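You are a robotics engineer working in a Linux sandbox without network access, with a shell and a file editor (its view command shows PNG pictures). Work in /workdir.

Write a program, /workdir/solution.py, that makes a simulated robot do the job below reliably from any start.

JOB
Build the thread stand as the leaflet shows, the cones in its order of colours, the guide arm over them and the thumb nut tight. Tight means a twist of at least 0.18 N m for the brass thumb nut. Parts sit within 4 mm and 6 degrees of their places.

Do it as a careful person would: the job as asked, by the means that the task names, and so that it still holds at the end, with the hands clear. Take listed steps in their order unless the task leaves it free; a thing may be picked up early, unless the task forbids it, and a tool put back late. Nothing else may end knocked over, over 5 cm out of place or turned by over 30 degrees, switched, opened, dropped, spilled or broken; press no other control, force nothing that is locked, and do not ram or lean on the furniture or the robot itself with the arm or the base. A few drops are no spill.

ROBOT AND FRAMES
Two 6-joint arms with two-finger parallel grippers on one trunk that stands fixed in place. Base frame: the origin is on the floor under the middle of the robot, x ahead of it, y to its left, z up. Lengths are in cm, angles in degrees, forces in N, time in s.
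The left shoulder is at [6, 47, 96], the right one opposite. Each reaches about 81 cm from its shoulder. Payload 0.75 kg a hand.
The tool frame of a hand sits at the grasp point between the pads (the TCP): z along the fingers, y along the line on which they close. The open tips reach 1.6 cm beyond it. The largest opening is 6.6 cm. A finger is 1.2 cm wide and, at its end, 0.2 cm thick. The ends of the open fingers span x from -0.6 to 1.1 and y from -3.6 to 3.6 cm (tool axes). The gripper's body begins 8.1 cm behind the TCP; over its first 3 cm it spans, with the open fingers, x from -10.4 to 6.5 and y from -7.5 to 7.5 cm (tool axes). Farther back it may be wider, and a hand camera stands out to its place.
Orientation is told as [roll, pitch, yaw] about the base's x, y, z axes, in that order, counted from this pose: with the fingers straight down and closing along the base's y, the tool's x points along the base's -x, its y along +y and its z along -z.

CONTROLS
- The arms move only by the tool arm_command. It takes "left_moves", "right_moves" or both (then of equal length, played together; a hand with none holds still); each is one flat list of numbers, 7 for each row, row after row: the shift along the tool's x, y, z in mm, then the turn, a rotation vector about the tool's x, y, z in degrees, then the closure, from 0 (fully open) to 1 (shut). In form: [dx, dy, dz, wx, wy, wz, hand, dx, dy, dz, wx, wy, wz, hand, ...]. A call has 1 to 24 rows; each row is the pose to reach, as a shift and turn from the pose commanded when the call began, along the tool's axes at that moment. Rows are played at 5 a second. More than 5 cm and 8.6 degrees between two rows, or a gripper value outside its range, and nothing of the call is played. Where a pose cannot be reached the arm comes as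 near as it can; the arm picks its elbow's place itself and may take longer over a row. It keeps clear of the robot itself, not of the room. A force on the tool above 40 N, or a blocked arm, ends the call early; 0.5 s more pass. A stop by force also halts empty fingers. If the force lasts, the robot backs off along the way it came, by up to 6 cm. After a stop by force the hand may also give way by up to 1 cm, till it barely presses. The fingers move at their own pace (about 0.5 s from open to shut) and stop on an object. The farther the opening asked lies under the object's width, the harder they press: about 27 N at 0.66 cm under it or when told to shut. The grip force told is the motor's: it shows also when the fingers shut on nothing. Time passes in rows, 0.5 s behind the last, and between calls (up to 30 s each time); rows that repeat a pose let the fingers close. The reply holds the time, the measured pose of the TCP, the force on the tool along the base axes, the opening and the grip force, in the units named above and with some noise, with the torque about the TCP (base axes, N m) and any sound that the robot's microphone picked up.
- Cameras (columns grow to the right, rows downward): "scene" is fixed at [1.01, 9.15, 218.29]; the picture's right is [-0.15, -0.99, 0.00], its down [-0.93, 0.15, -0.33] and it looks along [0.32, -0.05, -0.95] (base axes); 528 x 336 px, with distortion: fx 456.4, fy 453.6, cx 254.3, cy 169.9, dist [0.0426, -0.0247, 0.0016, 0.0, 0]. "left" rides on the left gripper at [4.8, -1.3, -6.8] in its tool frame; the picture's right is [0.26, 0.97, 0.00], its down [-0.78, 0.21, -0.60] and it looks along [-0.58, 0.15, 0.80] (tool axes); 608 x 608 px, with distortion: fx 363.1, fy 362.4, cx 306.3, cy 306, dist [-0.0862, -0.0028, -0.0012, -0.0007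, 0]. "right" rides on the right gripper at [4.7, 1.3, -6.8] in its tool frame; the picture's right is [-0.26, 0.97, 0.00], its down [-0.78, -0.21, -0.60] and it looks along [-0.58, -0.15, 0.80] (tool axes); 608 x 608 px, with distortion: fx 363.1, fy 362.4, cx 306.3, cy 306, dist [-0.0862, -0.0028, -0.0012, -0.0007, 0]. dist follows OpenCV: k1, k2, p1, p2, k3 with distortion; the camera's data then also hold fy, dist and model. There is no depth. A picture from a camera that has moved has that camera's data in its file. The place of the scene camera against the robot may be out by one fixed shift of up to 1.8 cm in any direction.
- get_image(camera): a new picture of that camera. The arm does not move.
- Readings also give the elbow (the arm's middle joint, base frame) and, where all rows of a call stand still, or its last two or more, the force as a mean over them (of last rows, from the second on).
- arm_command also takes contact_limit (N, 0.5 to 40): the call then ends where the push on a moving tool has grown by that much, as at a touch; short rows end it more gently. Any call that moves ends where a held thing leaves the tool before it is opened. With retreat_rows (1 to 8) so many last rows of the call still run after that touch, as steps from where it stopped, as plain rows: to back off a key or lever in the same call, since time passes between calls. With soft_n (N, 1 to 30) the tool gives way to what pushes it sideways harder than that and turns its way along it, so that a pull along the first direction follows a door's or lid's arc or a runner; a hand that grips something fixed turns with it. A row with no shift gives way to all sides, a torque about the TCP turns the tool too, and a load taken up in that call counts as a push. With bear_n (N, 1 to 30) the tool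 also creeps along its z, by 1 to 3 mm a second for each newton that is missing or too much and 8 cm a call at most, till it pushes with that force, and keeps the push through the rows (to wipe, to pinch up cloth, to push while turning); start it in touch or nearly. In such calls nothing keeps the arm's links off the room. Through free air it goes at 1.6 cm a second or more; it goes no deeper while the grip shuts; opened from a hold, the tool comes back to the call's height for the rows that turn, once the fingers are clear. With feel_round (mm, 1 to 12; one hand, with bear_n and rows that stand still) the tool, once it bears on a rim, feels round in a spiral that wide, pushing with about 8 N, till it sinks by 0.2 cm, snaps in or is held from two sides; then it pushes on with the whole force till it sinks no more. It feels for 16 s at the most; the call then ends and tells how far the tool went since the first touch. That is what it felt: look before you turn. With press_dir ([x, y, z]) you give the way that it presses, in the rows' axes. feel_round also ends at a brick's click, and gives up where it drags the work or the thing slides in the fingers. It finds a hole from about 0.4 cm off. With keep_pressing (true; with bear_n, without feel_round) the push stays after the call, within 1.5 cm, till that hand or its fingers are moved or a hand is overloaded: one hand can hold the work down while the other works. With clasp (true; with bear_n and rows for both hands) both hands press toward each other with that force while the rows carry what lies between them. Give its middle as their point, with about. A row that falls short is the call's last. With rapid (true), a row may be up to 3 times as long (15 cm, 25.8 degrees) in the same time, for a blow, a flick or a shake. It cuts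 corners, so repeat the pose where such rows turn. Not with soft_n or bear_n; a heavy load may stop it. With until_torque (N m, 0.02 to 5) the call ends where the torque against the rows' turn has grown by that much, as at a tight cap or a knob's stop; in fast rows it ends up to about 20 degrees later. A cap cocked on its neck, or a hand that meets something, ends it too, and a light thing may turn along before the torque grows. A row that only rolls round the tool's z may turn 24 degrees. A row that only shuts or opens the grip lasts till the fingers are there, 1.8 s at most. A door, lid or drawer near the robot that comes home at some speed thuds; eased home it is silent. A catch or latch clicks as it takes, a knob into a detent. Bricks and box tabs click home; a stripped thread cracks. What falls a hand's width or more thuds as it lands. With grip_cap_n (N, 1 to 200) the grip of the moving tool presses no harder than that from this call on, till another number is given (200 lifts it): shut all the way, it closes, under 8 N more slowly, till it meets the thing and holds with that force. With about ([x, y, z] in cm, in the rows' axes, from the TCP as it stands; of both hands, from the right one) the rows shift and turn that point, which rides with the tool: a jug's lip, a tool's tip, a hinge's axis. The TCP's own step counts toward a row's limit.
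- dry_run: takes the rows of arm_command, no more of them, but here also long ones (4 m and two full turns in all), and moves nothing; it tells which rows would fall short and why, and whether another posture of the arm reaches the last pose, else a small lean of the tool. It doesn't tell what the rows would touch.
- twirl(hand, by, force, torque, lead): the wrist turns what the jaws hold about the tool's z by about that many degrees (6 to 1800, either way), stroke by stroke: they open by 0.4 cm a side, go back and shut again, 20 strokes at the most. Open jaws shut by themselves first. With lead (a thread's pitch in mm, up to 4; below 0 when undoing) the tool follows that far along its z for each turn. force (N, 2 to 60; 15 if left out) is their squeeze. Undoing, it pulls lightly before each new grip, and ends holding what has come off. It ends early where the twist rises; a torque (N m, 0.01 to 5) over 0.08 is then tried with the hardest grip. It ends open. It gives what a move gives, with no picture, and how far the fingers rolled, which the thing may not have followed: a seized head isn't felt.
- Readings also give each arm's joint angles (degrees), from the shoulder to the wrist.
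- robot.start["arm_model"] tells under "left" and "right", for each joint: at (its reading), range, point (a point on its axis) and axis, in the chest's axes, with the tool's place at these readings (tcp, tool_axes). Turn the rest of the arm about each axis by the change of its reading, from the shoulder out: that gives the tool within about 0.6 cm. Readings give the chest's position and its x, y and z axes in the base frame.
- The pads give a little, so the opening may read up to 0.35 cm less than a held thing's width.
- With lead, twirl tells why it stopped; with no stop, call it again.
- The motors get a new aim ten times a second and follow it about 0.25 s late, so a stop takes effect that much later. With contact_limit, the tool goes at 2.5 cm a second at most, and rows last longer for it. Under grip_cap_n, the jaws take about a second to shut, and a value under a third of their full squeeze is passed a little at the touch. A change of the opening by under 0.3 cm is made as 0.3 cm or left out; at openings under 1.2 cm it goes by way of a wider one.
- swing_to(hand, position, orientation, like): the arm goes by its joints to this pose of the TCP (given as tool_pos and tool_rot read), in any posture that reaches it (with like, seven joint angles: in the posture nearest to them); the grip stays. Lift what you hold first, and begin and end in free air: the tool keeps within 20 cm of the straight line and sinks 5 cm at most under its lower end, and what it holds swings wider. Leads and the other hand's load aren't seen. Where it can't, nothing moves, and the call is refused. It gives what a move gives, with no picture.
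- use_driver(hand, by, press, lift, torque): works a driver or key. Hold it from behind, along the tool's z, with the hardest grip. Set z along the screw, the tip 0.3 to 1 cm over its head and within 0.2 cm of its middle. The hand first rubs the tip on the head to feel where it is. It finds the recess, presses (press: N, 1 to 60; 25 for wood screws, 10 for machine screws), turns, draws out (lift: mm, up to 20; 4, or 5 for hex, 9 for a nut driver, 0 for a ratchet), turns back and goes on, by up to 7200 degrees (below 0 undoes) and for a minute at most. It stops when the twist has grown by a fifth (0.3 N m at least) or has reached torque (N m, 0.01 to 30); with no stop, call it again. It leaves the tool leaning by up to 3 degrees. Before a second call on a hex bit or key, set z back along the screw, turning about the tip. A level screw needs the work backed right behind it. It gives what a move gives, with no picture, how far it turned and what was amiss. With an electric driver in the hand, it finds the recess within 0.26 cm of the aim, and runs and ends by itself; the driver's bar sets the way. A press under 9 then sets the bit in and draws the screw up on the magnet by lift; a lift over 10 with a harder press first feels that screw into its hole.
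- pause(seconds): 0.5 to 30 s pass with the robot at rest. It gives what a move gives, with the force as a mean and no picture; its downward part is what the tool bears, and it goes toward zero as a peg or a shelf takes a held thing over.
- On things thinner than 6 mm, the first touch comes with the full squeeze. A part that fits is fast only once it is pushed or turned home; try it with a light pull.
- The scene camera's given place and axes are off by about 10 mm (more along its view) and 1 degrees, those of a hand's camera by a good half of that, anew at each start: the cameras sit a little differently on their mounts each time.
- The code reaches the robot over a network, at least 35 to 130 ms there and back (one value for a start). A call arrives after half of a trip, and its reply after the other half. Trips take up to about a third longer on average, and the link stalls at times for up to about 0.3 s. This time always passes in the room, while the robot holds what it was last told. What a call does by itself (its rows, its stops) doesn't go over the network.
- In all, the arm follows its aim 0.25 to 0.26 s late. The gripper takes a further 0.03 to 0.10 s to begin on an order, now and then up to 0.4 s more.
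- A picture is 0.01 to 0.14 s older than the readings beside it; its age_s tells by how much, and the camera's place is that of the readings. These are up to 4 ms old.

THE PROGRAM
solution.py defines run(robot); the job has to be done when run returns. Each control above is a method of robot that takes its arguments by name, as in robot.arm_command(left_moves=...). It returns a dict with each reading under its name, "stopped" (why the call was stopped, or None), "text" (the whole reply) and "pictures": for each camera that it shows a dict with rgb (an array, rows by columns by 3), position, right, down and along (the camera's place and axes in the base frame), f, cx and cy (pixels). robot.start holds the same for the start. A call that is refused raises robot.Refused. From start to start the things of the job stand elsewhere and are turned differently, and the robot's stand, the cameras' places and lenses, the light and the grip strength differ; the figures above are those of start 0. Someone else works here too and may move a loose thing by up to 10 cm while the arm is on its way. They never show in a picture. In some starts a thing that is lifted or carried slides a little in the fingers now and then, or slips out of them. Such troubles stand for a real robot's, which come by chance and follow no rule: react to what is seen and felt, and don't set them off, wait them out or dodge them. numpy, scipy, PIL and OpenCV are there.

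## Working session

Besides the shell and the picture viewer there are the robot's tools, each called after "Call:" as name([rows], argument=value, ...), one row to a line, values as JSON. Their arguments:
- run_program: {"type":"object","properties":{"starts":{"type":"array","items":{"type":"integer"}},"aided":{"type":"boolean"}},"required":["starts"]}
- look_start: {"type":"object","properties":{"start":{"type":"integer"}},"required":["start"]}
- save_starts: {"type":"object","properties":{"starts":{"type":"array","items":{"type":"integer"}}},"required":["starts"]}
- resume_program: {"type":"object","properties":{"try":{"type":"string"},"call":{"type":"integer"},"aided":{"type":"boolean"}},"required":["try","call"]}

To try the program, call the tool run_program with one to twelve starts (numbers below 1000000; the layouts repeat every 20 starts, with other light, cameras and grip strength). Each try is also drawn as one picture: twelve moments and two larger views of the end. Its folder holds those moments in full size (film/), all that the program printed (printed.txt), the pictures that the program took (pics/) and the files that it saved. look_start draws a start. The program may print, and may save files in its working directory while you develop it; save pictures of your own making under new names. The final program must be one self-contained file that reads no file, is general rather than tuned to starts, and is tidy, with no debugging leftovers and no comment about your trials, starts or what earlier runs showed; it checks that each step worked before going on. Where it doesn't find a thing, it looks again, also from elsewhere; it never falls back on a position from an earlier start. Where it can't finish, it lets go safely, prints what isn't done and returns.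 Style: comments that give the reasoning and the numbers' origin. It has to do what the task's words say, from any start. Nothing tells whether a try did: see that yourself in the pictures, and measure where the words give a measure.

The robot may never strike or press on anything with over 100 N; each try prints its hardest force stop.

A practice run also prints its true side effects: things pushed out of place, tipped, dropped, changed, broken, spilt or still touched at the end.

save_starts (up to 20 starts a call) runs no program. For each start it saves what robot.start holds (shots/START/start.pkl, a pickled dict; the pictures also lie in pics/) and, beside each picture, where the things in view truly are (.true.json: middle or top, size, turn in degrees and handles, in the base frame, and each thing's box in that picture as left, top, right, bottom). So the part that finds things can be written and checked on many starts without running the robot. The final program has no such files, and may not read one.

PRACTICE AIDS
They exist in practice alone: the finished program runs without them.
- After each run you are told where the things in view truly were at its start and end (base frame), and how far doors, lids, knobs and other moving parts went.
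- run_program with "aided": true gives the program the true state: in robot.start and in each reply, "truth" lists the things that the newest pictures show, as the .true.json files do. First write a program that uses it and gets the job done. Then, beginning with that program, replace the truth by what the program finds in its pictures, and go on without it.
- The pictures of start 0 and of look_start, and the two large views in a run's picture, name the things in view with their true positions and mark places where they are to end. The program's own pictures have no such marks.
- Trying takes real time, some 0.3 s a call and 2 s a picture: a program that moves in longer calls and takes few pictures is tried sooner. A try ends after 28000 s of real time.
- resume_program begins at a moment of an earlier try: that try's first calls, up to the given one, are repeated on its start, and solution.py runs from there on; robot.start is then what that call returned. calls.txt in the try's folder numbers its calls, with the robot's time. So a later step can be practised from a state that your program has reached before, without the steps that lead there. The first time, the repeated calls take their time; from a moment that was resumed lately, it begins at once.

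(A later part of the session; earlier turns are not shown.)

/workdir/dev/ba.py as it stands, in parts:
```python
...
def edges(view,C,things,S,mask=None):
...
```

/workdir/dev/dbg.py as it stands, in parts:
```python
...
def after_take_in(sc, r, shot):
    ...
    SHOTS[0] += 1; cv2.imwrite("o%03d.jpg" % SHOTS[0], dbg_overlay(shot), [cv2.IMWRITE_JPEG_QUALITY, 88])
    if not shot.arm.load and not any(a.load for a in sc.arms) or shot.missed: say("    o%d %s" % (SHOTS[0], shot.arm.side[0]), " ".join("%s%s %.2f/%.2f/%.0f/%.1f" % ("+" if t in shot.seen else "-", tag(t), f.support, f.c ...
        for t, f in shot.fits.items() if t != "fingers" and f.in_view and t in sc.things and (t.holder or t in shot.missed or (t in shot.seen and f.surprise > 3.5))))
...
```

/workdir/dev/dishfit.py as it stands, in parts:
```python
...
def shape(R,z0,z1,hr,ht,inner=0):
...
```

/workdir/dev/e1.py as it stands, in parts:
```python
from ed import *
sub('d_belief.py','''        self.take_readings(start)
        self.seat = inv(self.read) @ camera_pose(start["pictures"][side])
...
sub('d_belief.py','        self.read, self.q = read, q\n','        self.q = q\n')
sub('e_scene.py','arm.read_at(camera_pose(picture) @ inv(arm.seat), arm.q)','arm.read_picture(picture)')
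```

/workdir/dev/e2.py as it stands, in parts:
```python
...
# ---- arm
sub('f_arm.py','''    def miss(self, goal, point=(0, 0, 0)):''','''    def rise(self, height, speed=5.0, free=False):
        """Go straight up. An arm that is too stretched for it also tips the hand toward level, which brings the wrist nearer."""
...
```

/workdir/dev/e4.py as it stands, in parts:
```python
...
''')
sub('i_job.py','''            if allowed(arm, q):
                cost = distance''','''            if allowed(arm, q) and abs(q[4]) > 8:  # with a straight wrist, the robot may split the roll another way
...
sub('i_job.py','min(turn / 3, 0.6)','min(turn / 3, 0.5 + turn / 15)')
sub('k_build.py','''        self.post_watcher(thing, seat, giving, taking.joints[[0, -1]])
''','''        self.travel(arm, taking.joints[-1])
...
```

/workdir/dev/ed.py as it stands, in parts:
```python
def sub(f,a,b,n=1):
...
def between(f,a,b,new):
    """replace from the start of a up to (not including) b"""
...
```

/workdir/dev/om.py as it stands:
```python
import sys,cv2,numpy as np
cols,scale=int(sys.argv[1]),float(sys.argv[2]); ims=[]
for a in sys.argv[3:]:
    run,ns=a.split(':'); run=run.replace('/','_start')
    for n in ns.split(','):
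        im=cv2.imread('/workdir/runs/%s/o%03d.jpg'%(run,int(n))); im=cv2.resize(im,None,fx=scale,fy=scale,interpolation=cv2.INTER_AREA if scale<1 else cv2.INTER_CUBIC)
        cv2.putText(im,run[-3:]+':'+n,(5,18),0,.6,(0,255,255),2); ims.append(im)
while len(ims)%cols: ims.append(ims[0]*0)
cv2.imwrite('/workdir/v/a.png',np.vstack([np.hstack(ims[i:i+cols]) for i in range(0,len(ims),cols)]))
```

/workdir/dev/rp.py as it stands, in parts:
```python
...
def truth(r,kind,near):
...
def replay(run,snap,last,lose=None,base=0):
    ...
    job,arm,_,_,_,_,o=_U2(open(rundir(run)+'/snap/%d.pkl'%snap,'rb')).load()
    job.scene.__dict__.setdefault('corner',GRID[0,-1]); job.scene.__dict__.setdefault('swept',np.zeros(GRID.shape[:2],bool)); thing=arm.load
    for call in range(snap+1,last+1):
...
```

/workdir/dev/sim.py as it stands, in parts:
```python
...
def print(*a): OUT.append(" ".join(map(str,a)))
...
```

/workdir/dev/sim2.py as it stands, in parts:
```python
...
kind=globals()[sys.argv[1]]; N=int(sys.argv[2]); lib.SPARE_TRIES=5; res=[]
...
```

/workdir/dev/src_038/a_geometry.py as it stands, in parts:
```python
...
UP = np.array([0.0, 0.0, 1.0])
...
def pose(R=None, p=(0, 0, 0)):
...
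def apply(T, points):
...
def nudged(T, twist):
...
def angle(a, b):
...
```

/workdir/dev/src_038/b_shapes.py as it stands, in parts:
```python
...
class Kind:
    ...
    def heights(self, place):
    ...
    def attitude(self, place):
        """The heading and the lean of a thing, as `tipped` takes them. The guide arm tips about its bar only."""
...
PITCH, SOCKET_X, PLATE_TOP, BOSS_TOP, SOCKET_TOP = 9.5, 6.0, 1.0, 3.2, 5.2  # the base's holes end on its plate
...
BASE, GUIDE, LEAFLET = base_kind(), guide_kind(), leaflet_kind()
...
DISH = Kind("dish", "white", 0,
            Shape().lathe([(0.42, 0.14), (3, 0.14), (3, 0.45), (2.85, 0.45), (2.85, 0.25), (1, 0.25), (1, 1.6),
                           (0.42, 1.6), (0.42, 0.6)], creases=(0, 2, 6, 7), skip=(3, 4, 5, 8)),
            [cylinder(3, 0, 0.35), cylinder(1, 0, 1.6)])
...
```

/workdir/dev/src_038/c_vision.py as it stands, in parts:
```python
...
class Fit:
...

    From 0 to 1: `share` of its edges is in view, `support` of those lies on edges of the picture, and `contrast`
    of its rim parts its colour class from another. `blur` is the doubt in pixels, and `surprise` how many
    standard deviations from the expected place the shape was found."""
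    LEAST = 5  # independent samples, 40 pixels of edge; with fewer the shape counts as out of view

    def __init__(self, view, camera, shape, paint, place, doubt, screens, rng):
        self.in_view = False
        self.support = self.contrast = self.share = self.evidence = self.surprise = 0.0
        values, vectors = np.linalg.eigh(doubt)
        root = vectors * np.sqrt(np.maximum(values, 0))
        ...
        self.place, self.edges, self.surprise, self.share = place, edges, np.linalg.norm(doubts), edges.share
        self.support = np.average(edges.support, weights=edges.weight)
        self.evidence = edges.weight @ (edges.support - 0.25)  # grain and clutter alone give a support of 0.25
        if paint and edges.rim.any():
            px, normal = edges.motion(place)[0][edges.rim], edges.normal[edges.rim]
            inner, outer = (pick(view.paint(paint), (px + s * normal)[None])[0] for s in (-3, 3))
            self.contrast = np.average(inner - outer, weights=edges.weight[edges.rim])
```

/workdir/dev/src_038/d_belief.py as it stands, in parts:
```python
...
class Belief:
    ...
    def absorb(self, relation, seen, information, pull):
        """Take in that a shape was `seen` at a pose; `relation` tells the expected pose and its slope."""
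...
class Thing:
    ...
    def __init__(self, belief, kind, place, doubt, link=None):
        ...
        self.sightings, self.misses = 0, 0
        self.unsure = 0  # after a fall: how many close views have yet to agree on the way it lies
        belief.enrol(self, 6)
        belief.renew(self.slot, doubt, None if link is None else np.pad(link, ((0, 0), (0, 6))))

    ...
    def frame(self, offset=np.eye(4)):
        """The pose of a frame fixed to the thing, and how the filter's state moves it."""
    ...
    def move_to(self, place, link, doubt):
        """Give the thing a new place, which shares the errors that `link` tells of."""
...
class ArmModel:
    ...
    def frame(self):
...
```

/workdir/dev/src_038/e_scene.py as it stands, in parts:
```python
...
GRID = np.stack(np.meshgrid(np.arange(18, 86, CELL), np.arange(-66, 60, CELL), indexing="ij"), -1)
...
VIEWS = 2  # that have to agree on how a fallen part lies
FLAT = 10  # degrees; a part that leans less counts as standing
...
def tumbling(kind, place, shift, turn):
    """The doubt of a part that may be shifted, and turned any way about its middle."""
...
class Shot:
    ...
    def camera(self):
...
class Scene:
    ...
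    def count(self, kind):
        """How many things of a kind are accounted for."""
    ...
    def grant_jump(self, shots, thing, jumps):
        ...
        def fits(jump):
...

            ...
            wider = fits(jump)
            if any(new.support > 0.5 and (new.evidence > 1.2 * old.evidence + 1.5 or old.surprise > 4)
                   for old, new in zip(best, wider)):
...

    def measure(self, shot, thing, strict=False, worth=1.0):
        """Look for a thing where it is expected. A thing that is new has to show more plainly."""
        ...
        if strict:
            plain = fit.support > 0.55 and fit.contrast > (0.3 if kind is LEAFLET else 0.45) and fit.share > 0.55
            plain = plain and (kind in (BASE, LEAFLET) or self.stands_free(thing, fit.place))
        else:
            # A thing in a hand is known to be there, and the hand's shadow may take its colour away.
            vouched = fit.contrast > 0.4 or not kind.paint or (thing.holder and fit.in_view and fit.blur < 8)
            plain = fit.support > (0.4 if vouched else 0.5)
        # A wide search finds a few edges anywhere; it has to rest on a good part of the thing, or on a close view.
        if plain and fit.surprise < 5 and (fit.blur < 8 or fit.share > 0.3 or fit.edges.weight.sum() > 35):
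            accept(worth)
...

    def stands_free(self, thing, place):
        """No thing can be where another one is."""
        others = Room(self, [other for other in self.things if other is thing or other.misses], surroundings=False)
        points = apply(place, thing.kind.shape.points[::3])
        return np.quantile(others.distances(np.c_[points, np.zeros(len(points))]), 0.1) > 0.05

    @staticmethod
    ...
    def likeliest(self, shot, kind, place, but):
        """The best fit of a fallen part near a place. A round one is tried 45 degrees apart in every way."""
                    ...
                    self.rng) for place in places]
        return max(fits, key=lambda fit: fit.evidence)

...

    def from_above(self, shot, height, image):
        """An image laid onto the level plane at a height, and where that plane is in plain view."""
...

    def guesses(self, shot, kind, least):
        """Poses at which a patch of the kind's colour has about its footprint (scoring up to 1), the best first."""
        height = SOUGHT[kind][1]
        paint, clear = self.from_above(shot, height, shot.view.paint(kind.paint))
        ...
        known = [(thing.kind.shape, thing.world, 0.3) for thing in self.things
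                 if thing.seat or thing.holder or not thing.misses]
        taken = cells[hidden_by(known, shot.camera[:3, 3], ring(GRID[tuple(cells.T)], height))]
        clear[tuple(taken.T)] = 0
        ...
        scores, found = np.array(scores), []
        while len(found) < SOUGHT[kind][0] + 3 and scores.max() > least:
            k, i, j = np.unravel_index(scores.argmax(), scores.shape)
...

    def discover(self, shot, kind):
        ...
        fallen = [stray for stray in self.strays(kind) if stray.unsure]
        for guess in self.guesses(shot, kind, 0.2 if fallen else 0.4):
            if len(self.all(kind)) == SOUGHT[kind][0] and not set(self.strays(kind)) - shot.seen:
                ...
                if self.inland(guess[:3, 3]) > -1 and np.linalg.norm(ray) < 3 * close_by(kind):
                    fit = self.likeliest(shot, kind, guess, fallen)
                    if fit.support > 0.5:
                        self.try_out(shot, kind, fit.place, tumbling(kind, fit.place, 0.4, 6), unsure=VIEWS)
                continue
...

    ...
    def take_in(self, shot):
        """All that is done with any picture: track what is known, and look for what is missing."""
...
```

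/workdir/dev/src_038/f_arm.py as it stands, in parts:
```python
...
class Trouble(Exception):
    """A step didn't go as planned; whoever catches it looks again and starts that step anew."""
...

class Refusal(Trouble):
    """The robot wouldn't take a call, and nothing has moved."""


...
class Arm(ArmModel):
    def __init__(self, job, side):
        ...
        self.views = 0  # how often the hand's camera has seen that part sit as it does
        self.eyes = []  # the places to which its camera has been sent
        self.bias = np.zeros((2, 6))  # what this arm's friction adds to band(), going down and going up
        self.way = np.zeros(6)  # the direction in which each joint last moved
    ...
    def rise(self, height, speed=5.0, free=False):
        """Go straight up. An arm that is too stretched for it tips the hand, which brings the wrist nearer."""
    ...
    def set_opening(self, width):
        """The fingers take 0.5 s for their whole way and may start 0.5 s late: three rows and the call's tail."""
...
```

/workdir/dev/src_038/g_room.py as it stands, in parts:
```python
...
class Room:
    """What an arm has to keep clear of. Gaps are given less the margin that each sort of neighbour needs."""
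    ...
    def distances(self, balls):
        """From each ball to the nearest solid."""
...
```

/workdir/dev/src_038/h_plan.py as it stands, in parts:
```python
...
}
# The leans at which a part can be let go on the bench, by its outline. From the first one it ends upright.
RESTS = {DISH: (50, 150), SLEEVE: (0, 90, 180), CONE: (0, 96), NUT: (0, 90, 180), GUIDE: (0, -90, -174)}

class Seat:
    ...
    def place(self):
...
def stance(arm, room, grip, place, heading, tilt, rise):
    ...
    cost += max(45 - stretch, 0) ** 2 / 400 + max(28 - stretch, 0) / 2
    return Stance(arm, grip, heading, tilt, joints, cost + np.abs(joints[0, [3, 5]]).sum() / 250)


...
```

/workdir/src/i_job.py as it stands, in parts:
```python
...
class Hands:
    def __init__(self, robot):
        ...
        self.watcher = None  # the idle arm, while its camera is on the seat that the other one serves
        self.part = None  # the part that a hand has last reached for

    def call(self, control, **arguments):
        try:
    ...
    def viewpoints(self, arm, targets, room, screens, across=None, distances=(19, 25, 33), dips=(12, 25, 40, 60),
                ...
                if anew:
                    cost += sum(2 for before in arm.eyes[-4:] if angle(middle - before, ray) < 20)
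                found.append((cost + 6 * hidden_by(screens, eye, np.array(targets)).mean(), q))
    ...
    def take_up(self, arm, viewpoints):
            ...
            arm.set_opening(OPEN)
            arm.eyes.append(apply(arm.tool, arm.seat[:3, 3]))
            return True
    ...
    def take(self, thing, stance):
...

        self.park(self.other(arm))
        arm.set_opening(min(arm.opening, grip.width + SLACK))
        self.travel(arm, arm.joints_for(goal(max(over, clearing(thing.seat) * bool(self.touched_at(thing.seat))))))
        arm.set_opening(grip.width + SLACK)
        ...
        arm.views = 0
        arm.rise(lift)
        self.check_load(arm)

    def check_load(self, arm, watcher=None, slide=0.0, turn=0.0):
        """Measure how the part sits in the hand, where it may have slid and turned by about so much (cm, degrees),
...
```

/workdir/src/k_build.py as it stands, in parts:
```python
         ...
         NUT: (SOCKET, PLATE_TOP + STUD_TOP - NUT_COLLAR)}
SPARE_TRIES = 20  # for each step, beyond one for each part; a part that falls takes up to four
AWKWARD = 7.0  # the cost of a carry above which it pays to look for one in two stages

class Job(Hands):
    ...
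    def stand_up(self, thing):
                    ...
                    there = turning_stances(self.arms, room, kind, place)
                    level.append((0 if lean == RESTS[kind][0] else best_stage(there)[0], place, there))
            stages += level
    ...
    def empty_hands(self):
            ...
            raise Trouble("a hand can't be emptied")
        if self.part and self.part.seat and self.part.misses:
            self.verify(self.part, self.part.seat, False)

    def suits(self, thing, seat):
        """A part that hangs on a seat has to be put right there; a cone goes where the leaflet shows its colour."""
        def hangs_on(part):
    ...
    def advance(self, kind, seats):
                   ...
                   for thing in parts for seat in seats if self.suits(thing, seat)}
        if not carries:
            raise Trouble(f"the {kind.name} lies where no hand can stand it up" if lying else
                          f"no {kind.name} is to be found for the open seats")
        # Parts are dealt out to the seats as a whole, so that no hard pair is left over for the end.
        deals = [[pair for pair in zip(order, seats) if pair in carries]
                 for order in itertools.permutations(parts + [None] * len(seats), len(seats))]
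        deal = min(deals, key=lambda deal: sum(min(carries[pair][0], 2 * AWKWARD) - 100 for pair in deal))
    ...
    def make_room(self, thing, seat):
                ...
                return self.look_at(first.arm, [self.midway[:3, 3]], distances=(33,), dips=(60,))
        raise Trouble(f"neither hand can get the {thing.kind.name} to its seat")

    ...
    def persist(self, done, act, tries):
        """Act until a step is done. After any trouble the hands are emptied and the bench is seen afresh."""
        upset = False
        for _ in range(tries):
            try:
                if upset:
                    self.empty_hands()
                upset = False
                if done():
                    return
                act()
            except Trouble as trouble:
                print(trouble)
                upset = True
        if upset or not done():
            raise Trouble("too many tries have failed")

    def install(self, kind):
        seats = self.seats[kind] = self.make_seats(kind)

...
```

View /workdir/v/a.png

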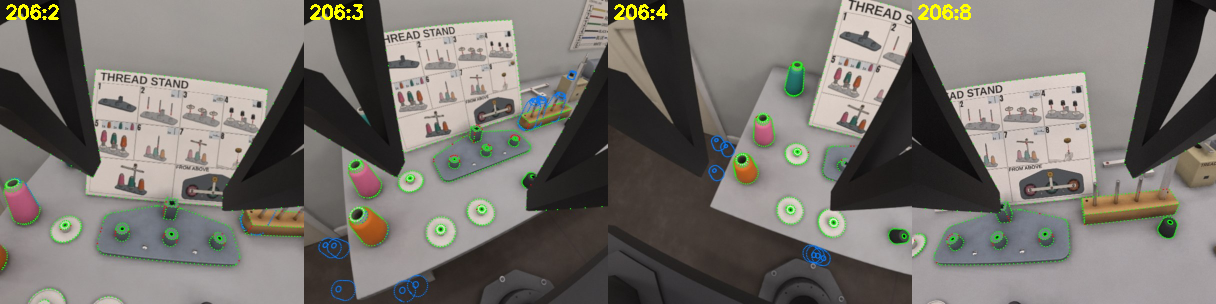

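```bash
cd /workdir; cp -r src dev/src_039; cat dev/ed.py; cat > /tmp/e.py <<'EOF'
from ed import *
sub('c_vision.py','''    From 0 to 1: `share` of its edges is in view, `support` of those lies on edges of the picture, and `contrast`
    of its rim parts its colour class from another. `blur` is the doubt in pixels, and `surprise` how many
    standard deviations from the expected place the shape was found."""''','''    From 0 to 1: `share` of its edges is in view, `support` of those lies on edges of the picture, and `contrast`
    of its rim parts its colour class from another. `samples` counts the independent ones in view, `blur` is the
    doubt in pixels, and `surprise` how many standard deviations from the expected place the shape was found."""''')
sub('c_vision.py','''        self.in_view = False
        self.support = self.contrast = self.share = self.evidence = self.surprise = 0.0
''','''        self.in_view, self.place = False, place
        self.support = self.contrast = self.share = self.samples = self.blur = self.surprise = 0.0
''')
sub('c_vision.py','''        self.support = np.average(edges.support, weights=edges.weight)
        self.evidence = edges.weight @ (edges.support - 0.25)  # grain and clutter alone give a support of 0.25
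''','''        self.support, self.samples = np.average(edges.support, weights=edges.weight), edges.weight.sum()
''')
sub('c_vision.py','''            self.contrast = np.average(inner - outer, weights=edges.weight[edges.rim])
''','''            self.contrast = np.average(inner - outer, weights=edges.weight[edges.rim])

    def evidence(self, chance=0.25):
        """How many samples lie on edges beyond chance. Grain and clutter alone give a support of 0.25."""
        return self.samples * (self.support - chance)
''')
sub('e_scene.py','''new.evidence > 1.2 * old.evidence + 1.5''','''new.evidence() > 1.2 * old.evidence() + 1.5''')
sub('e_scene.py','''            plain = fit.support > 0.55 and fit.contrast > (0.3 if kind is LEAFLET else 0.45) and fit.share > 0.55
''','''            faint = kind is LEAFLET or (thing.unsure and fit.support > 0.7)
            plain = fit.support > 0.55 and fit.contrast > (0.25 if faint else 0.45) and fit.share > 0.55
''')
sub('e_scene.py','''            # A thing in a hand is known to be there, and the hand's shadow may take its colour away.
            vouched = fit.contrast > 0.4 or not kind.paint or (thing.holder and fit.in_view and fit.blur < 8)
''','''            # Shadow may take a thing's colour away, but in a narrow search edges seldom match by chance.
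            vouched = fit.contrast > 0.4 or not kind.paint or fit.blur < (8 if thing.holder else 4)
''')
sub('e_scene.py','''fit.share > 0.3 or fit.edges.weight.sum() > 35''','''fit.share > 0.3 or fit.samples > 35''')
sub('e_scene.py','''        """No thing can be where another one is."""''','''        """No thing can be where another one is, though a fallen one may rest on it."""''')
sub('e_scene.py','''np.zeros(len(points))]), 0.1) > 0.05
''','''np.zeros(len(points))]), 0.1) > 0.05 - 0.5 * bool(thing.unsure)

    def floor_under(self, point):
        """The height of the base's plate where a point is over it, else that of the bench."""
        plate = Room(self, [thing for thing in self.things if thing.kind is not BASE], surroundings=False)
        return PLATE_TOP * (plate.distances(np.array([[*point[:2], PLATE_TOP / 2, 0]]))[0] < 0)

    def lowest(self, kind, place):
        """The lowest point of a part in its own frame, and how far that is above what it would lie on."""
        point = kind.shape.points[kind.heights(place).argmin()]
        return point, apply(place, point)[2] - self.floor_under(apply(place, point))
''')
between('e_scene.py','''        return max(fits, key=lambda fit: fit.evidence)''','''    def from_above(''','''        # Among the part's own edges even a wrong attitude finds a support of 0.4, but it seldom rests on the bench.
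        return max(fits, key=lambda fit: fit.evidence(0.4) - 3 * np.clip(abs(self.lowest(kind, fit.place)[1]), 0.4, 1.5))

    def review(self, shot, thing):
        """Take in a close view of a fallen part. If it shows the part to lie otherwise, the count begins anew.
        A view from where the last one was taken would only repeat its errors, and doesn't count."""
        fit, ray = self.likeliest(shot, thing.kind, thing.place, [thing]), thing.middle - shot.camera[:3, 3]
        plain = fit.support > (0.45 if fit.contrast > 0.3 else 0.55) and fit.share > 0.55
        if plain and (thing.unsure == VIEWS or angle(fit.place[:3, 2], thing.place[:3, 2]) > 20):
            thing.move_to(fit.place, None, tumbling(thing.kind, fit.place, 0.4, 6))
            thing.unsure = VIEWS
        if self.measure(shot, thing) and plain and (thing.unsure == VIEWS or angle(ray, thing.ray) > 18):
            thing.unsure, thing.ray = thing.unsure - 1, ray
            if not thing.unsure:
                self.ground(thing)

    def ground(self, thing):
        """A part that reaches down to the bench or the plate, as near as two views can tell, lies on it."""
        point, height = self.lowest(thing.kind, thing.place)
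        if height < 0.4:
            flat = thing.lean < FLAT and not thing.kind.symmetry
            twist = np.r_[-height * UP, np.cross(thing.place[:3, 2], UP) * flat]
            information = np.diag([0, 0, 600, 1e5 * flat, 1e5 * flat, 0])  # within 0.04 cm and 0.2 degrees
            self.belief.absorb(lambda: thing.frame(pose(None, point)), nudged(thing.place @ pose(None, point), twist),
                               information, np.zeros(6))

''')
sub('e_scene.py','''    def guesses(self, shot, kind, least):
        """Poses at which a patch of the kind's colour has about its footprint (scoring up to 1), the best first."""
''','''    def guesses(self, shot, kind, fallen):
        """Poses at which a patch of the kind's colour has about its footprint (scoring up to 1), the best first.
        A fallen part has another footprint, and may lie on the base."""
''')
sub('e_scene.py','''                 if thing.seat or thing.holder or not thing.misses]
''','''                 if (thing.seat or thing.holder or not thing.misses) and not (fallen and thing.kind is BASE)]
''')
sub('e_scene.py','''scores.max() > least:''','''scores.max() > (0.2 if fallen else 0.4):''')
sub('e_scene.py','''self.guesses(shot, kind, 0.2 if fallen else 0.4):''','''self.guesses(shot, kind, fallen):''')
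sub('e_scene.py','''                    fit = self.likeliest(shot, kind, guess, fallen)
                    if fit.support > 0.5:
''','''                    guess[:3, 3] += ray / ray[2] * self.floor_under(guess[:3, 3] + ray / ray[2] * PLATE_TOP)
                    fit = self.likeliest(shot, kind, guess, fallen)
                    if fit.support > 0.5 and fit.evidence(0.4) > 3:
''')
sub('d_belief.py','''        self.unsure = 0  # after a fall: how many close views have yet to agree on the way it lies
''','''        self.unsure = 0  # after a fall: how many close views have yet to agree on the way it lies
        self.ray = None  # the direction of the last of those views
''')
# viewpoints are remembered for both cameras together
sub('f_arm.py','''        self.eyes = []  # the places to which its camera has been sent
''','''        self.failures = []  # the joint angles at which it has tried in vain to take a part
''')
sub('i_job.py','''        self.part = None  # the part that a hand has last reached for
''','''        self.part = None  # the part that a hand has last reached for
        self.eyes = []  # the places to which the cameras have been sent
''')
sub('i_job.py','''for before in arm.eyes[-4:] if angle(middle - before, ray) < 20)''','''for before in self.eyes[-6:] if angle(middle - before, ray) < 25)''')
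sub('i_job.py','''            arm.eyes.append(''','''            self.eyes.append(''')
sub('i_job.py','''        self.park(self.other(arm))
        arm.set_opening(min(arm.opening, grip.width + SLACK))
''','''        arm.failures.append(stance.joints[0])  # until the part is up
        self.park(self.other(arm))
        arm.set_opening(min(arm.opening, grip.width + SLACK))
''')
sub('i_job.py','''        arm.rise(lift)
        self.check_load(arm)
''','''        arm.rise(lift)
        self.check_load(arm)
        arm.failures.pop()
''')
sub('h_plan.py','''    return Stance(arm, grip, heading, tilt, joints, cost + np.abs(joints[0, [3, 5]]).sum() / 250)
''','''    cost += sum(np.abs(joints[0] - failure).max() < 10 for failure in arm.failures)
    return Stance(arm, grip, heading, tilt, joints, cost + np.abs(joints[0, [3, 5]]).sum() / 250)
''')
sub('h_plan.py','''# The leans at which a part can be let go on the bench, by its outline. From the first one it ends upright.
RESTS = {DISH: (50, 150), ''','''# The leans at which a part can be let go on the bench, by its outline. A dish that is let go on its rim falls upright.
RESTS = {DISH: (0, 80), ''')
sub('k_build.py','''level.append((0 if lean == RESTS[kind][0] else best_stage(there)[0], place, there))''','''level.append((best_stage(there)[0] if lean else 0, place, there))''')
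EOF
cd dev; ./py /tmp/e.py; cat sim2.py; cat py; cat lib.py | head -30
```

```text
def sub(f,a,b,n=1):
    p='/workdir/src/'+f if f[1]=='_' else '/workdir/dev/'+f
    s=open(p).read(); assert s.count(a)>=1,(f,a); assert n==0 or s.count(a)==n,(f,a,s.count(a)); open(p,'w').write(s.replace(a,b))
def between(f,a,b,new):
    """replace from the start of a up to (not including) b"""
    p='/workdir/src/'+f; s=open(p).read(); i=s.index(a); j=s.index(b,i+1) if b else len(s); open(p,'w').write(s[:i]+new+s[j:])
"""Planner-only: a part lies anywhere in some attitude. usage: sim2.py KIND n [layouts]"""
from sim import *
from lib import dumps, loads
import sim as S, copy
Thing.unsure=0
def _look2(job,*arms):
    for t in job.scene.things:
        if t.unsure:
            t.unsure=0
            if t.lean<(60 if t.kind is DISH else 12): t.place=pose(rz(bearing(t.place[:3,0])),[*t.place[:2,3],0 if t.place[2,3]<.6 or t.kind is DISH else t.place[2,3]])
    return S._look(job,*arms)
Hands.look=_look2
_lower=Hands.lower
def lower(job,arm,tool):
    t=arm.load; _lower(job,arm,tool); print('->%.0f@%s%s'%(t.lean,t.place[:2,3].round(),arm.side[0]))
Hands.lower=lower
kind=globals()[sys.argv[1]]; N=int(sys.argv[2]); lib.SPARE_TRIES=5; res=[]
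ATT={NUT:(90,180,180,41),GUIDE:(-174,),SLEEVE:(95.5,180),CONE:(96,),DISH:(150,180)}[kind]
for layout in list(map(int,sys.argv[3:])) or range(20):
    job0,=unpickle(CK[layout]); G.update(rng=np.random.default_rng(layout),takes=0,worst=0,moved={},n=-1)
    for k in STEPS:
        if k is kind: break
        job0.install(k)
    blob=dumps((job0,))
    for i in range(N):
        job,=loads(blob); rng=np.random.default_rng(1000*layout+i); t=job.scene.all(kind)[rng.integers(len(job.scene.all(kind)))]; base=job.scene.one(BASE).place
        while True:
            s=rng.uniform(); xy=(s*t.place+(1-s)*base)[:2,3]+rng.normal(0,7,2); lean=rng.choice(ATT)
            p=pose(tipped(rng.uniform(0,360),lean),[*xy,0]); p=raised(p,-kind.heights(p).min()); room=Room(job.scene,[t])
            if apply(p,kind.shape.points)[:,0].min()<24.5: continue
            if room.distances(outline_balls(kind,p)).min()>-.15: break
            p=raised(p,1.05)
            if kind in(NUT,SLEEVE) and -3<apply(inv(base),t.middle*0+p[:3,3])[0]<5 and abs(apply(inv(base),p[:3,3])[1])<13 and room.distances(outline_balls(kind,p)).min()>-.2: break
        t.place=p; OUT.clear(); t0=time.process_time(); G.update(takes=0,worst=0); ok='ok  '
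        try: job.install(kind)
        except Trouble as e: ok='FAIL'
        msgs=[m for i,m in enumerate(OUT) if m not in OUT[:i]]; res.append(ok)
        sys.stdout.write('%s L%d.%d lean %.0f at %s rel %s aim %.0f spare %.1f takes %d worst %.1f cpu %.0f | %s\n'%(ok,layout,i,lean,p[:3,3].round(),apply(inv(base),p[:3,3])[:2].round(),kind.attitude(p)[0],room.distances(outline_balls(kind,p)).min(),G['takes'],G['worst'],time.process_time()-t0,'; '.join(msgs)[:200])); sys.stdout.flush()
sys.stdout.write('%d of %d\n'%(res.count('ok  '),len(res)))
#!/bin/bash
cd /workdir/dev; OMP_NUM_THREADS=1 OPENBLAS_NUM_THREADS=1 PYTHONPATH=/workdir/dev:$PYTHONPATH python "$@"
import glob,pickle,os,sys,time,json
from PIL import Image
SRC=sorted(glob.glob('/workdir/src/*.py'))
for _f in SRC: exec(compile(open(_f).read(),_f,'exec'))
from mont import mont
np.set_printoptions(precision=2,suppress=True,linewidth=170)
def rundir(tag): return sorted(glob.glob(f'/workdir/runs/{tag}'+('' if 'start' in tag else '*')))[0]
def load(tag):
    d=rundir(tag); log=pickle.load(open(d+'/log.pkl','rb'))
    files=sorted(glob.glob(d+'/pics/*.png'),key=lambda f:int(os.path.basename(f).split('_')[0]))
    files=[f for f in files if not os.path.basename(f).startswith('000')]; k=0
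    for c in log[0][2].get('pictures',{}): log[0][2]['pictures'][c]['file']=f'{d}/pics/000_{c}.png'
    for name,kw,r in log[1:]:
        for c,p in (r.get('pictures') or {}).items():
            if k<len(files): p['file']=files[k]
            k+=1
    return log
def withrgb(p):
    p=dict(p); p['rgb']=np.array(Image.open(p['file']).convert('RGB')); return p
def overlay(shot,scale=1,crop=None,extra=()):
    im=cv2.resize(shot.view.rgb.astype(np.uint8),None,fx=scale,fy=scale,interpolation=cv2.INTER_CUBIC)
    for t,f in shot.fits.items():
        if not hasattr(f,'edges'): continue
        ok=t in shot.seen or t=='fingers'
        for p,s in zip(f.edges.motion(f.place)[0],f.edges.support):
            cv2.circle(im,tuple(np.round(((p+.5)*scale-.5)*8).astype(int)),6,((0,255,0) if s>.4 else (255,0,0)) if ok else (0,120,255),-1,cv2.LINE_AA,3)
    for P,c in extra:
        for p in shot.pixels(P): cv2.circle(im,tuple(np.round(((p+.5)*scale-.5)*8).astype(int)),6,c,-1,cv2.LINE_AA,3)
    im=im[::-1,::-1]
    if crop: im=im[int(crop[1]*scale):int(crop[3]*scale),int(crop[0]*scale):int(crop[2]*scale)]
```

```bash
cd /workdir; cat > /tmp/e.py <<'EOF'
from ed import *
sub('f_arm.py','''class Refusal(Trouble):''','''class Stuck(Trouble):
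    """No way on is in sight, and only a fresh look can change that."""


class Refusal(Trouble):''')
sub('k_build.py','''SPARE_TRIES = 20  # for each step, beyond one for each part; a part that falls takes up to four
''','''SPARE_TRIES = 24  # for each step, beyond one for each part; a part that falls takes up to four, being stuck six
''')
sub('k_build.py','''        if not carries:
            raise Trouble(f"the {kind.name} lies where no hand can stand it up" if lying else
                          f"no {kind.name} is to be found for the open seats")
''','''        if not carries:
            for thing in lying:
                thing.unsure = VIEWS
            raise Stuck(f"the {kind.name} lies where no hand can stand it up" if lying else
                        f"no {kind.name} is to be found for the open seats")
''')
sub('k_build.py','''        raise Trouble(f"neither hand can get the {thing.kind.name} to its seat")''','''        raise Stuck(f"neither hand can get the {thing.kind.name} to its seat")''')
sub('k_build.py','''        if self.part and self.part.seat and self.part.misses:
            self.verify(self.part, self.part.seat, False)
''','''        if self.part and self.part.seat and self.part.misses:
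            self.verify(self.part, self.part.seat, False)
        elif self.part and not self.part.seat and self.part.kind in RESTS:
            self.part.unsure = VIEWS  # it may have been knocked over, or have been misjudged
''')
between('k_build.py','''        upset = False
        for _ in range(tries):''','''    def install(''','''        upset = False
        while tries > 0:
            tries -= 1
            try:
                if upset:
                    self.empty_hands()
                upset = False
                if done():
                    return
                act()
            except Trouble as trouble:
                print(trouble)
                upset, tries = True, tries - 5 * isinstance(trouble, Stuck)
        if upset or not done():
            raise Trouble("too many tries have failed")

''')
sub('rp.py',"job.scene.__dict__.setdefault('swept',np.zeros(GRID.shape[:2],bool));","[t.__dict__.setdefault('ray',None) for t in job.scene.things];")
EOF
cd dev; ./py /tmp/e.py; grep -n "CK\b" sim.py | head; grep -n "def unpickle" -A12 sim.py lib.py | head -40
cat > /tmp/h2.py <<'EOF'
import sys; sys.path.insert(0,'/workdir/dev')
from rp import *
run,snap,lose,last=sys.argv[1],*map(int,sys.argv[2:5]); base=int(sys.argv[5]) if len(sys.argv)>5 else 0
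print('==',run,snap)
for job,t,shot,call,o in replay(run,snap,last,lose,base):
    job.scene.take_in(shot)
    if call>lose:
        f=shot.fits.get(t); print(call,o,'%.0fcm'%np.linalg.norm(t.middle-shot.camera[:3,3]),t in shot.seen,t.unsure,t.misses,t.middle,np.round(t.kind.attitude(t.place)),f and '%.2f/%.2f'%(f.support,f.contrast),truth(shot.reply,t.kind,t.middle))
        if not t.unsure: break
EOF
(for a in "039_start200 141 146 190" "039_start200 278 288 301" "039_start200 302 306 350" "039_start203 156 160 205" "039_start203 206 210 260"; do ./py /tmp/h2.py $a 2>&1 | head -16; done > /tmp/o1.txt &
for a in "039_start204 381 385 428" "039_start204 429 431 470" "039_start205 298 303 350" "039_start202 478 484 520" "038_start202 554 559 600 540"; do ./py /tmp/h2.py $a 2>&1 | head -16; done > /tmp/o2.txt; wait); cat /tmp/o1.txt /tmp/o2.txt
```

```text
3:CK={int(d.split('start')[1])%20:os.path.basename(d)+'/ck_spindle.pkl' for d in sorted(glob.glob('/workdir/runs/028_*')+glob.glob('/workdir/runs/030_*'))}
47:    job,=unpickle(CK[layout]); OUT.clear(); t0=time.process_time()
lib.py:45:def unpickle(path): return _U(open('/workdir/runs/'+path,'rb')).load()
lib.py-46-def brief(st): return ' '.join('%s%d/h%.0f:%.1f'%(k[0].side[0],k[2],o.heading,o.cost) for k,o in st.items())
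lib.py-47-import io
lib.py-48-class _P(pickle.Pickler):
lib.py-49-    def persistent_id(self,o):
lib.py-50-        if isinstance(o,Kind): return ('kind',[k for k,v in globals().items() if v is o and k.isupper()][0])
lib.py-51-        if isinstance(o,Grip):
lib.py-52-            for k,gs in GRIPS.items():
lib.py-53-                if o in gs: return ('grip',self.persistent_id(k)[1],gs.index(o))
lib.py-54-def dumps(o):
lib.py-55-    f=io.BytesIO(); _P(f).dump(o); return f.getvalue()
lib.py-56-def loads(b): return _U(io.BytesIO(b)).load()
lib.py-57-Thing.unsure=0
--
lib.py:61:def unpickle(path):
lib.py-62-    o=_unp(path)
lib.py-63-    if not hasattr(o[0].scene,'corner'): o[0].scene.corner=_corner(o[0].scene)
lib.py-64-    return o
== 039_start200 141
150 62 26cm True 2 0 [58.95  9.28  1.58] [114. 178.] 0.77/0.95 None
153 63 33cm True 2 0 [58.87  9.48  1.84] [120. 178.] 0.75/0.92 None
155 64 26cm True 2 0 [58.87  9.48  1.85] [101. 178.] 0.75/0.98 None
157 65 25cm True 2 0 [58.86  9.48  1.85] [ 99. 178.] 0.73/0.67 None
160 66 50cm True 2 0 [58.87  9.49  1.85] [100. 178.] 0.78/0.98 None
162 67 17cm True 1 0 [59.01  9.34  1.72] [139. 178.] 0.75/0.97 None
164 68 17cm True 1 0 [59.01  9.35  1.73] [138. 178.] 0.74/0.97 None
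170 69 11cm True 0 0 [58.97  9.39  1.79] [137. 178.] 0.57/0.47 None
== 039_start200 278
291 99 18cm True 1 0 [45.64  7.45  0.75] [145. 177.] 0.76/1.00 None
293 100 18cm True 0 0 [45.61  7.5   0.8 ] [157. 177.] 0.74/1.00 None
== 039_start200 302
310 105 25cm True 2 0 [53.03 17.28  0.87] [125.   0.] 0.65/0.58 None
312 106 21cm True 1 0 [53.   17.36  0.97] [130.   1.] 0.65/0.23 None
314 107 18cm True 0 0 [53.05 17.3   0.83] [140.   0.] 0.73/0.78 None
== 039_start203 156
164 66 25cm True 2 0 [65.38 18.73  0.87] [136.   0.] 0.68/0.33 (array([65.6, 18.5,  0.8]), 0, -80.0)
166 67 18cm True 1 0 [65.39 18.74  0.93] [100.   1.] 0.65/0.09 (array([65.6, 18.5,  0.8]), 0, -80.0)
168 68 19cm True 0 0 [65.4  18.71  0.82] [121.   0.] 0.66/0.36 (array([65.6, 18.5,  0.8]), 0, -80.0)
== 039_start203 206
213 85 33cm True 2 0 [39.72  8.37  0.87] [152.   0.] 0.68/0.53 (array([39.9,  8.2,  0.8]), 0, 161.0)
216 86 18cm True 1 0 [39.59  8.37  1.03] [-148.    1.] 0.63/0.28 (array([39.9,  8.2,  0.8]), 0, 161.0)
218 87 18cm True 1 0 [39.58  8.37  1.03] [-150.    1.] 0.63/0.29 (array([39.9,  8.2,  0.8]), 0, 161.0)
221 88 42cm True 1 0 [39.6   8.38  1.02] [-151.    1.] 0.75/0.96 (array([39.9,  8.2,  0.8]), 0, 161.0)
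223 89 35cm True 1 0 [39.61  8.39  1.01] [-153.    1.] 0.76/0.75 (array([39.9,  8.2,  0.8]), 0, 161.0)
225 90 45cm True 1 0 [39.61  8.39  1.  ] [-155.    1.] 0.70/0.97 (array([39.9,  8.2,  0.8]), 0, 161.0)
227 91 48cm True 1 0 [39.62  8.39  0.99] [-158.    1.] 0.73/0.95 (array([39.9,  8.2,  0.8]), 0, 161.0)
229 92 46cm True 1 0 [39.62  8.4   0.98] [-162.    1.] 0.75/0.98 (array([39.9,  8.2,  0.8]), 0, 161.0)
231 93 45cm True 1 0 [39.63  8.4   0.97] [-162.    1.] 0.75/0.98 (array([39.9,  8.2,  0.8]), 0, 161.0)
234 94 44cm True 1 0 [39.63  8.4   0.98] [-161.    1.] 0.73/0.89 (array([39.9,  8.2,  0.8]), 0, 161.0)
236 95 40cm True 1 0 [39.63  8.4   0.98] [-158.    1.] 0.73/0.42 (array([39.9,  8.2,  0.8]), 0, 161.0)
238 96 53cm False 1 0 [39.63  8.4   0.98] [-158.    1.] 0.00/0.00 (array([39.9,  8.2,  0.8]), 0, 161.0)
240 97 55cm False 1 0 [39.63  8.4   0.98] [-158.    1.] 0.00/0.00 (array([39.9,  8.2,  0.8]), 0, 161.0)
242 98 56cm False 1 0 [39.63  8.4   0.98] [-158.    1.] 0.00/0.00 (array([39.9,  8.2,  0.8]), 0, 161.0)
244 99 54cm True 1 0 [39.63  8.4   0.97] [-160.    1.] 0.61/0.97 (array([39.9,  8.2,  0.8]), 0, 161.0)
== 039_start204 381
389 172 26cm True 2 0 [40.84 22.73  2.3 ] [90. 97.] 0.74/0.67 (array([41.1, 23.2,  2.3]), 96, 18.0)
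391 173 24cm True 1 0 [40.83 22.72  2.32] [90. 97.] 0.73/0.68 (array([41.1, 23.2,  2.3]), 96, 18.0)
394 174 27cm True 0 0 [40.8  22.72  2.41] [89. 97.] 0.66/0.56 (array([41.1, 23.2,  2.3]), 96, 18.0)
== 039_start204 429
435 185 30cm True 1 0 [50.64 12.53  3.99] [-74.  95.] 0.51/0.48 (array([52.2, 10.3,  2.4]), 96, 24.0)
438 186 24cm True 2 0 [51.85 10.    2.35] [-69. 100.] 0.66/0.59 (array([52.2, 10.3,  2.4]), 96, 24.0)
441 187 25cm True 1 0 [51.3  10.35  2.78] [-71.  98.] 0.66/0.53 (array([52.2, 10.3,  2.4]), 96, 24.0)
445 188 31cm False 1 0 [51.3  10.34  2.78] [-71.  98.] 0.00/0.00 (array([52.2, 10.3,  2.4]), 96, 24.0)
447 189 30cm False 1 0 [51.3  10.34  2.78] [-71.  98.] 0.00/0.00 (array([52.2, 10.3,  2.4]), 96, 24.0)
449 190 28cm False 1 0 [51.3  10.34  2.78] [-71.  98.] 0.00/0.00 (array([52.2, 10.3,  2.4]), 96, 24.0)
452 191 29cm False 1 0 [51.3  10.34  2.78] [-71.  98.] 0.00/0.00 (array([52.2, 10.3,  2.4]), 96, 24.0)
456 192 28cm False 1 1 [51.3  10.34  2.78] [-71.  98.] 0.29/0.17 (array([52.2, 10.3,  2.4]), 96, 24.0)
457 193 36cm True 1 0 [51.66 10.15  2.42] [-72.  98.] 0.69/0.70 (array([52.2, 10.3,  2.4]), 96, 24.0)
459 194 27cm False 1 1 [51.66 10.15  2.42] [-72.  98.] 0.31/0.19 (array([52.2, 10.3,  2.4]), 96, 24.0)
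460 195 36cm True 1 0 [51.72 10.14  2.38] [-71.  98.] 0.68/0.65 (array([52.2, 10.3,  2.4]), 96, 24.0)
462 196 26cm False 1 1 [51.72 10.14  2.38] [-71.  98.] 0.35/0.18 (array([52.2, 10.3,  2.4]), 96, 24.0)
463 197 36cm True 1 0 [51.74 10.14  2.38] [-71.  98.] 0.63/0.34 (array([52.2, 10.3,  2.4]), 96, 24.0)
465 198 12cm True 2 0 [44.17  9.22  8.55] [-32.   3.] 0.72/0.33 (array([44.7,  9.5,  8.5]), 2, -163.0)
466 199 27cm True 2 0 [44.21  9.2   8.56] [-31.   2.] 0.75/0.75 (array([44.7,  9.5,  8.5]), 2, -163.0)
== 039_start205 298
306 126 31cm True 2 0 [35.39  1.41  1.59] [-160.    0.] 0.77/0.96 (array([36. ,  1.3,  1.6]), 0, 116.0)
309 127 16cm True 2 0 [35.37  1.39  1.59] [134.   0.] 0.79/0.99 (array([36. ,  1.3,  1.6]), 0, 116.0)
311 128 16cm True 2 0 [35.36  1.39  1.59] [123.   0.] 0.79/1.00 (array([36. ,  1.3,  1.6]), 0, 116.0)
314 129 39cm True 2 0 [35.36  1.39  1.59] [131.   0.] 0.78/0.99 (array([36. ,  1.3,  1.6]), 0, 116.0)
316 130 34cm False 2 0 [35.36  1.39  1.59] [131.   0.] 0.00/0.00 (array([36. ,  1.3,  1.6]), 0, 116.0)
318 131 45cm False 2 0 [35.36  1.39  1.59] [131.   0.] 0.00/0.00 (array([36. ,  1.3,  1.6]), 0, 116.0)
320 132 48cm True 2 0 [35.37  1.39  1.59] [135.   0.] 0.76/0.88 (array([36. ,  1.3,  1.6]), 0, 116.0)
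322 133 49cm False 2 0 [35.37  1.4   1.59] [135.   0.] 0.00/0.00 (array([36. ,  1.3,  1.6]), 0, 116.0)
324 134 47cm False 2 0 [35.37  1.4   1.59] [135.   0.] 0.00/0.00 (array([36. ,  1.3,  1.6]), 0, 116.0)
327 135 41cm True 2 0 [35.37  1.4   1.59] [135.   0.] 0.79/1.00 (array([36. ,  1.3,  1.6]), 0, 116.0)
329 136 36cm False 2 0 [35.37  1.4   1.59] [135.   0.] 0.00/0.00 (array([36. ,  1.3,  1.6]), 0, 116.0)
331 137 47cm False 2 0 [35.37  1.4   1.59] [135.   0.] 0.00/0.00 (array([36. ,  1.3,  1.6]), 0, 116.0)
333 138 50cm True 2 0 [35.37  1.4   1.59] [139.   0.] 0.79/1.00 (array([36. ,  1.3,  1.6]), 0, 116.0)
335 139 51cm False 2 0 [35.37  1.4   1.59] [139.   0.] 0.00/0.00 (array([36. ,  1.3,  1.6]), 0, 116.0)
337 140 49cm False 2 0 [35.37  1.4   1.59] [139.   0.] 0.00/0.00 (array([36. ,  1.3,  1.6]), 0, 116.0)
== 039_start202 478
488 214 24cm False 2 2 [50.93 -9.67  0.9 ] [20.  0.] 0.17/0.01 (array([52.5, -8.3,  5. ]), 90, 28.0)
490 215 33cm False 2 2 [50.93 -9.67  0.9 ] [20.  0.] 0.18/0.00 (array([52.5, -8.3,  5. ]), 90, 28.0)
493 216 42cm True 2 0 [40.56  9.24 -1.49] [-163. -176.] 0.57/0.79 (array([52.5, -8.3,  5. ]), 90, 28.0)
496 217 25cm False 2 0 [40.56  9.24 -1.49] [-163. -176.] 0.05/0.00 (array([52.5, -8.3,  5. ]), 90, 28.0)
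499 218 45cm False 2 1 [40.56  9.24 -1.49] [-163. -176.] 0.05/-0.00 (array([52.5, -8.3,  5. ]), 90, 28.0)
501 219 38cm False 2 2 [40.56  9.24 -1.49] [-163. -176.] 0.05/0.00 (array([52.5, -8.3,  5. ]), 90, 28.0)
503 220 47cm False 2 3 [40.56  9.24 -1.49] [-163. -176.] 0.05/0.00 (array([52.5, -8.3,  5. ]), 90, 28.0)
505 221 49cm False 2 4 [40.56  9.24 -1.49] [-163. -176.] 0.05/0.00 (array([52.5, -8.3,  5. ]), 90, 28.0)
507 222 48cm False 2 4 [40.56  9.24 -1.49] [-163. -176.] 0.04/0.00 (array([52.5, -8.3,  5. ]), 90, 28.0)
509 223 46cm False 2 5 [40.56  9.24 -1.49] [-163. -176.] 0.06/0.00 (array([52.5, -8.3,  5. ]), 90, 28.0)
512 224 46cm False 2 6 [40.56  9.24 -1.49] [-163. -176.] 0.04/0.00 (array([52.5, -8.3,  5. ]), 90, 28.0)
514 225 41cm False 2 6 [40.57  9.24 -1.49] [-163. -176.] 0.04/0.00 (array([52.5, -8.3,  5. ]), 90, 28.0)
516 226 55cm False 2 6 [40.57  9.24 -1.48] [-163. -176.] 0.00/0.00 (array([52.5, -8.3,  5. ]), 90, 28.0)
518 227 57cm False 2 6 [40.57  9.24 -1.49] [-163. -176.] 0.06/0.00 (array([52.5, -8.3,  5. ]), 90, 28.0)
520 228 56cm False 2 6 [40.56  9.24 -1.49] [-163. -176.] 0.00/0.00 (array([52.5, -8.3,  5. ]), 90, 28.0)
== 038_start202 554
563 5 25cm True 2 0 [40.88 -3.03  1.16] [143.  90.] 0.69/0.94 (array([40.6, -3.4,  1.4]), 90, -127.0)
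565 6 13cm True 1 0 [40.47 -3.26  1.51] [143.  91.] 0.76/1.00 (array([40.6, -3.4,  1.4]), 90, -127.0)
567 7 13cm True 0 0 [40.55 -3.28  1.4 ] [143.  90.] 0.75/1.00 (array([40.6, -3.4,  1.4]), 90, -127.0)
```

```bash
cd /workdir/dev; cat > /tmp/h3.py <<'EOF'
import sys; sys.path.insert(0,'/workdir/dev')
from rp import *
run,snap,lose,last=sys.argv[1],*map(int,sys.argv[2:5]); base=int(sys.argv[5]) if len(sys.argv)>5 else 0
_l=Scene.likeliest
def lk(self,shot,kind,place,but):
    f=_l(self,shot,kind,place,but)
    print('      att %4.0f %4.0f sup %.2f con %.2f share %.2f len %.0f ev4 %.1f low %.2f'%(*kind.attitude(f.place),f.support,f.contrast,f.share,f.samples,f.evidence(.4),self.lowest(kind,f.place)[1]),apply(f.place,kind.shape.centre)); return f
Scene.likeliest=lk
for job,t,shot,call,o in replay(run,snap,last,lose,base):
    job.scene.take_in(shot)
    if call>lose:
        f=shot.fits.get(t); print(call,o,'%.0fcm'%np.linalg.norm(t.middle-shot.camera[:3,3]),t in shot.seen,t.unsure,t.misses,t.middle,np.round(t.kind.attitude(t.place)),f and '%.2f/%.2f/%.2f'%(f.support,f.contrast,f.share),truth(shot.reply,t.kind,t.middle))
        if not t.unsure: break
EOF
./py /tmp/h3.py 039_start205 298 303 312; ./py /tmp/h3.py 039_start202 478 484 494; cd ..; python dev/om.py 4 0.5 039/205:127,128 039/202:214,216
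```

```text
306 126 31cm True 2 0 [35.39  1.41  1.59] [-160.    0.] 0.77/0.96/0.36 (array([36. ,  1.3,  1.6]), 0, 116.0)
      att   51    3 sup 0.79 con 1.00 share 0.35 len 17 ev4 6.7 low -0.19 [35.42  1.45  1.47]
309 127 16cm True 2 0 [35.37  1.39  1.59] [134.   0.] 0.79/0.99/0.36 (array([36. ,  1.3,  1.6]), 0, 116.0)
      att   25    1 sup 0.79 con 1.00 share 0.31 len 15 ev4 5.9 low -0.15 [35.43  1.42  1.47]
311 128 16cm True 2 0 [35.36  1.39  1.59] [123.   0.] 0.79/1.00/0.34 (array([36. ,  1.3,  1.6]), 0, 116.0)
      att   20    0 sup 0.00 con 0.00 share 0.45 len 0 ev4 -0.0 low -1.00 [50.93 -9.67  0.9 ]
      att  -60    0 sup 0.00 con 0.00 share 0.00 len 0 ev4 -0.0 low 0.00 [ 66.62 -24.02   0.9 ]
      att   54    0 sup 0.00 con 0.00 share 0.00 len 0 ev4 -0.0 low 0.00 [ 77.98 -28.62   0.9 ]
      att   30   -7 sup 0.33 con -0.01 share 0.07 len 8 ev4 -0.6 low 0.62 [ 56.32 -26.1    2.18]
488 214 24cm False 2 2 [50.93 -9.67  0.9 ] [20.  0.] 0.17/0.01/0.60 (array([52.5, -8.3,  5. ]), 90, 28.0)
      att -158  179 sup 0.34 con -0.22 share 0.21 len 23 ev4 -1.5 low 3.10 [ 52.52 -11.73   5.12]
490 215 33cm False 2 2 [50.93 -9.67  0.9 ] [20.  0.] 0.18/0.00/0.21 (array([52.5, -8.3,  5. ]), 90, 28.0)
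      att    8    1 sup 0.27 con 0.00 share 0.23 len 46 ev4 -6.0 low -3.50 [48.97 -7.7   0.48]
      att -163 -177 sup 0.64 con 0.84 share 0.48 len 31 ev4 7.5 low -6.34 [40.55  9.19 -1.45]
493 216 42cm True 2 0 [40.56  9.24 -1.49] [-163. -176.] 0.57/0.79/0.87 (array([52.5, -8.3,  5. ]), 90, 28.0)
```

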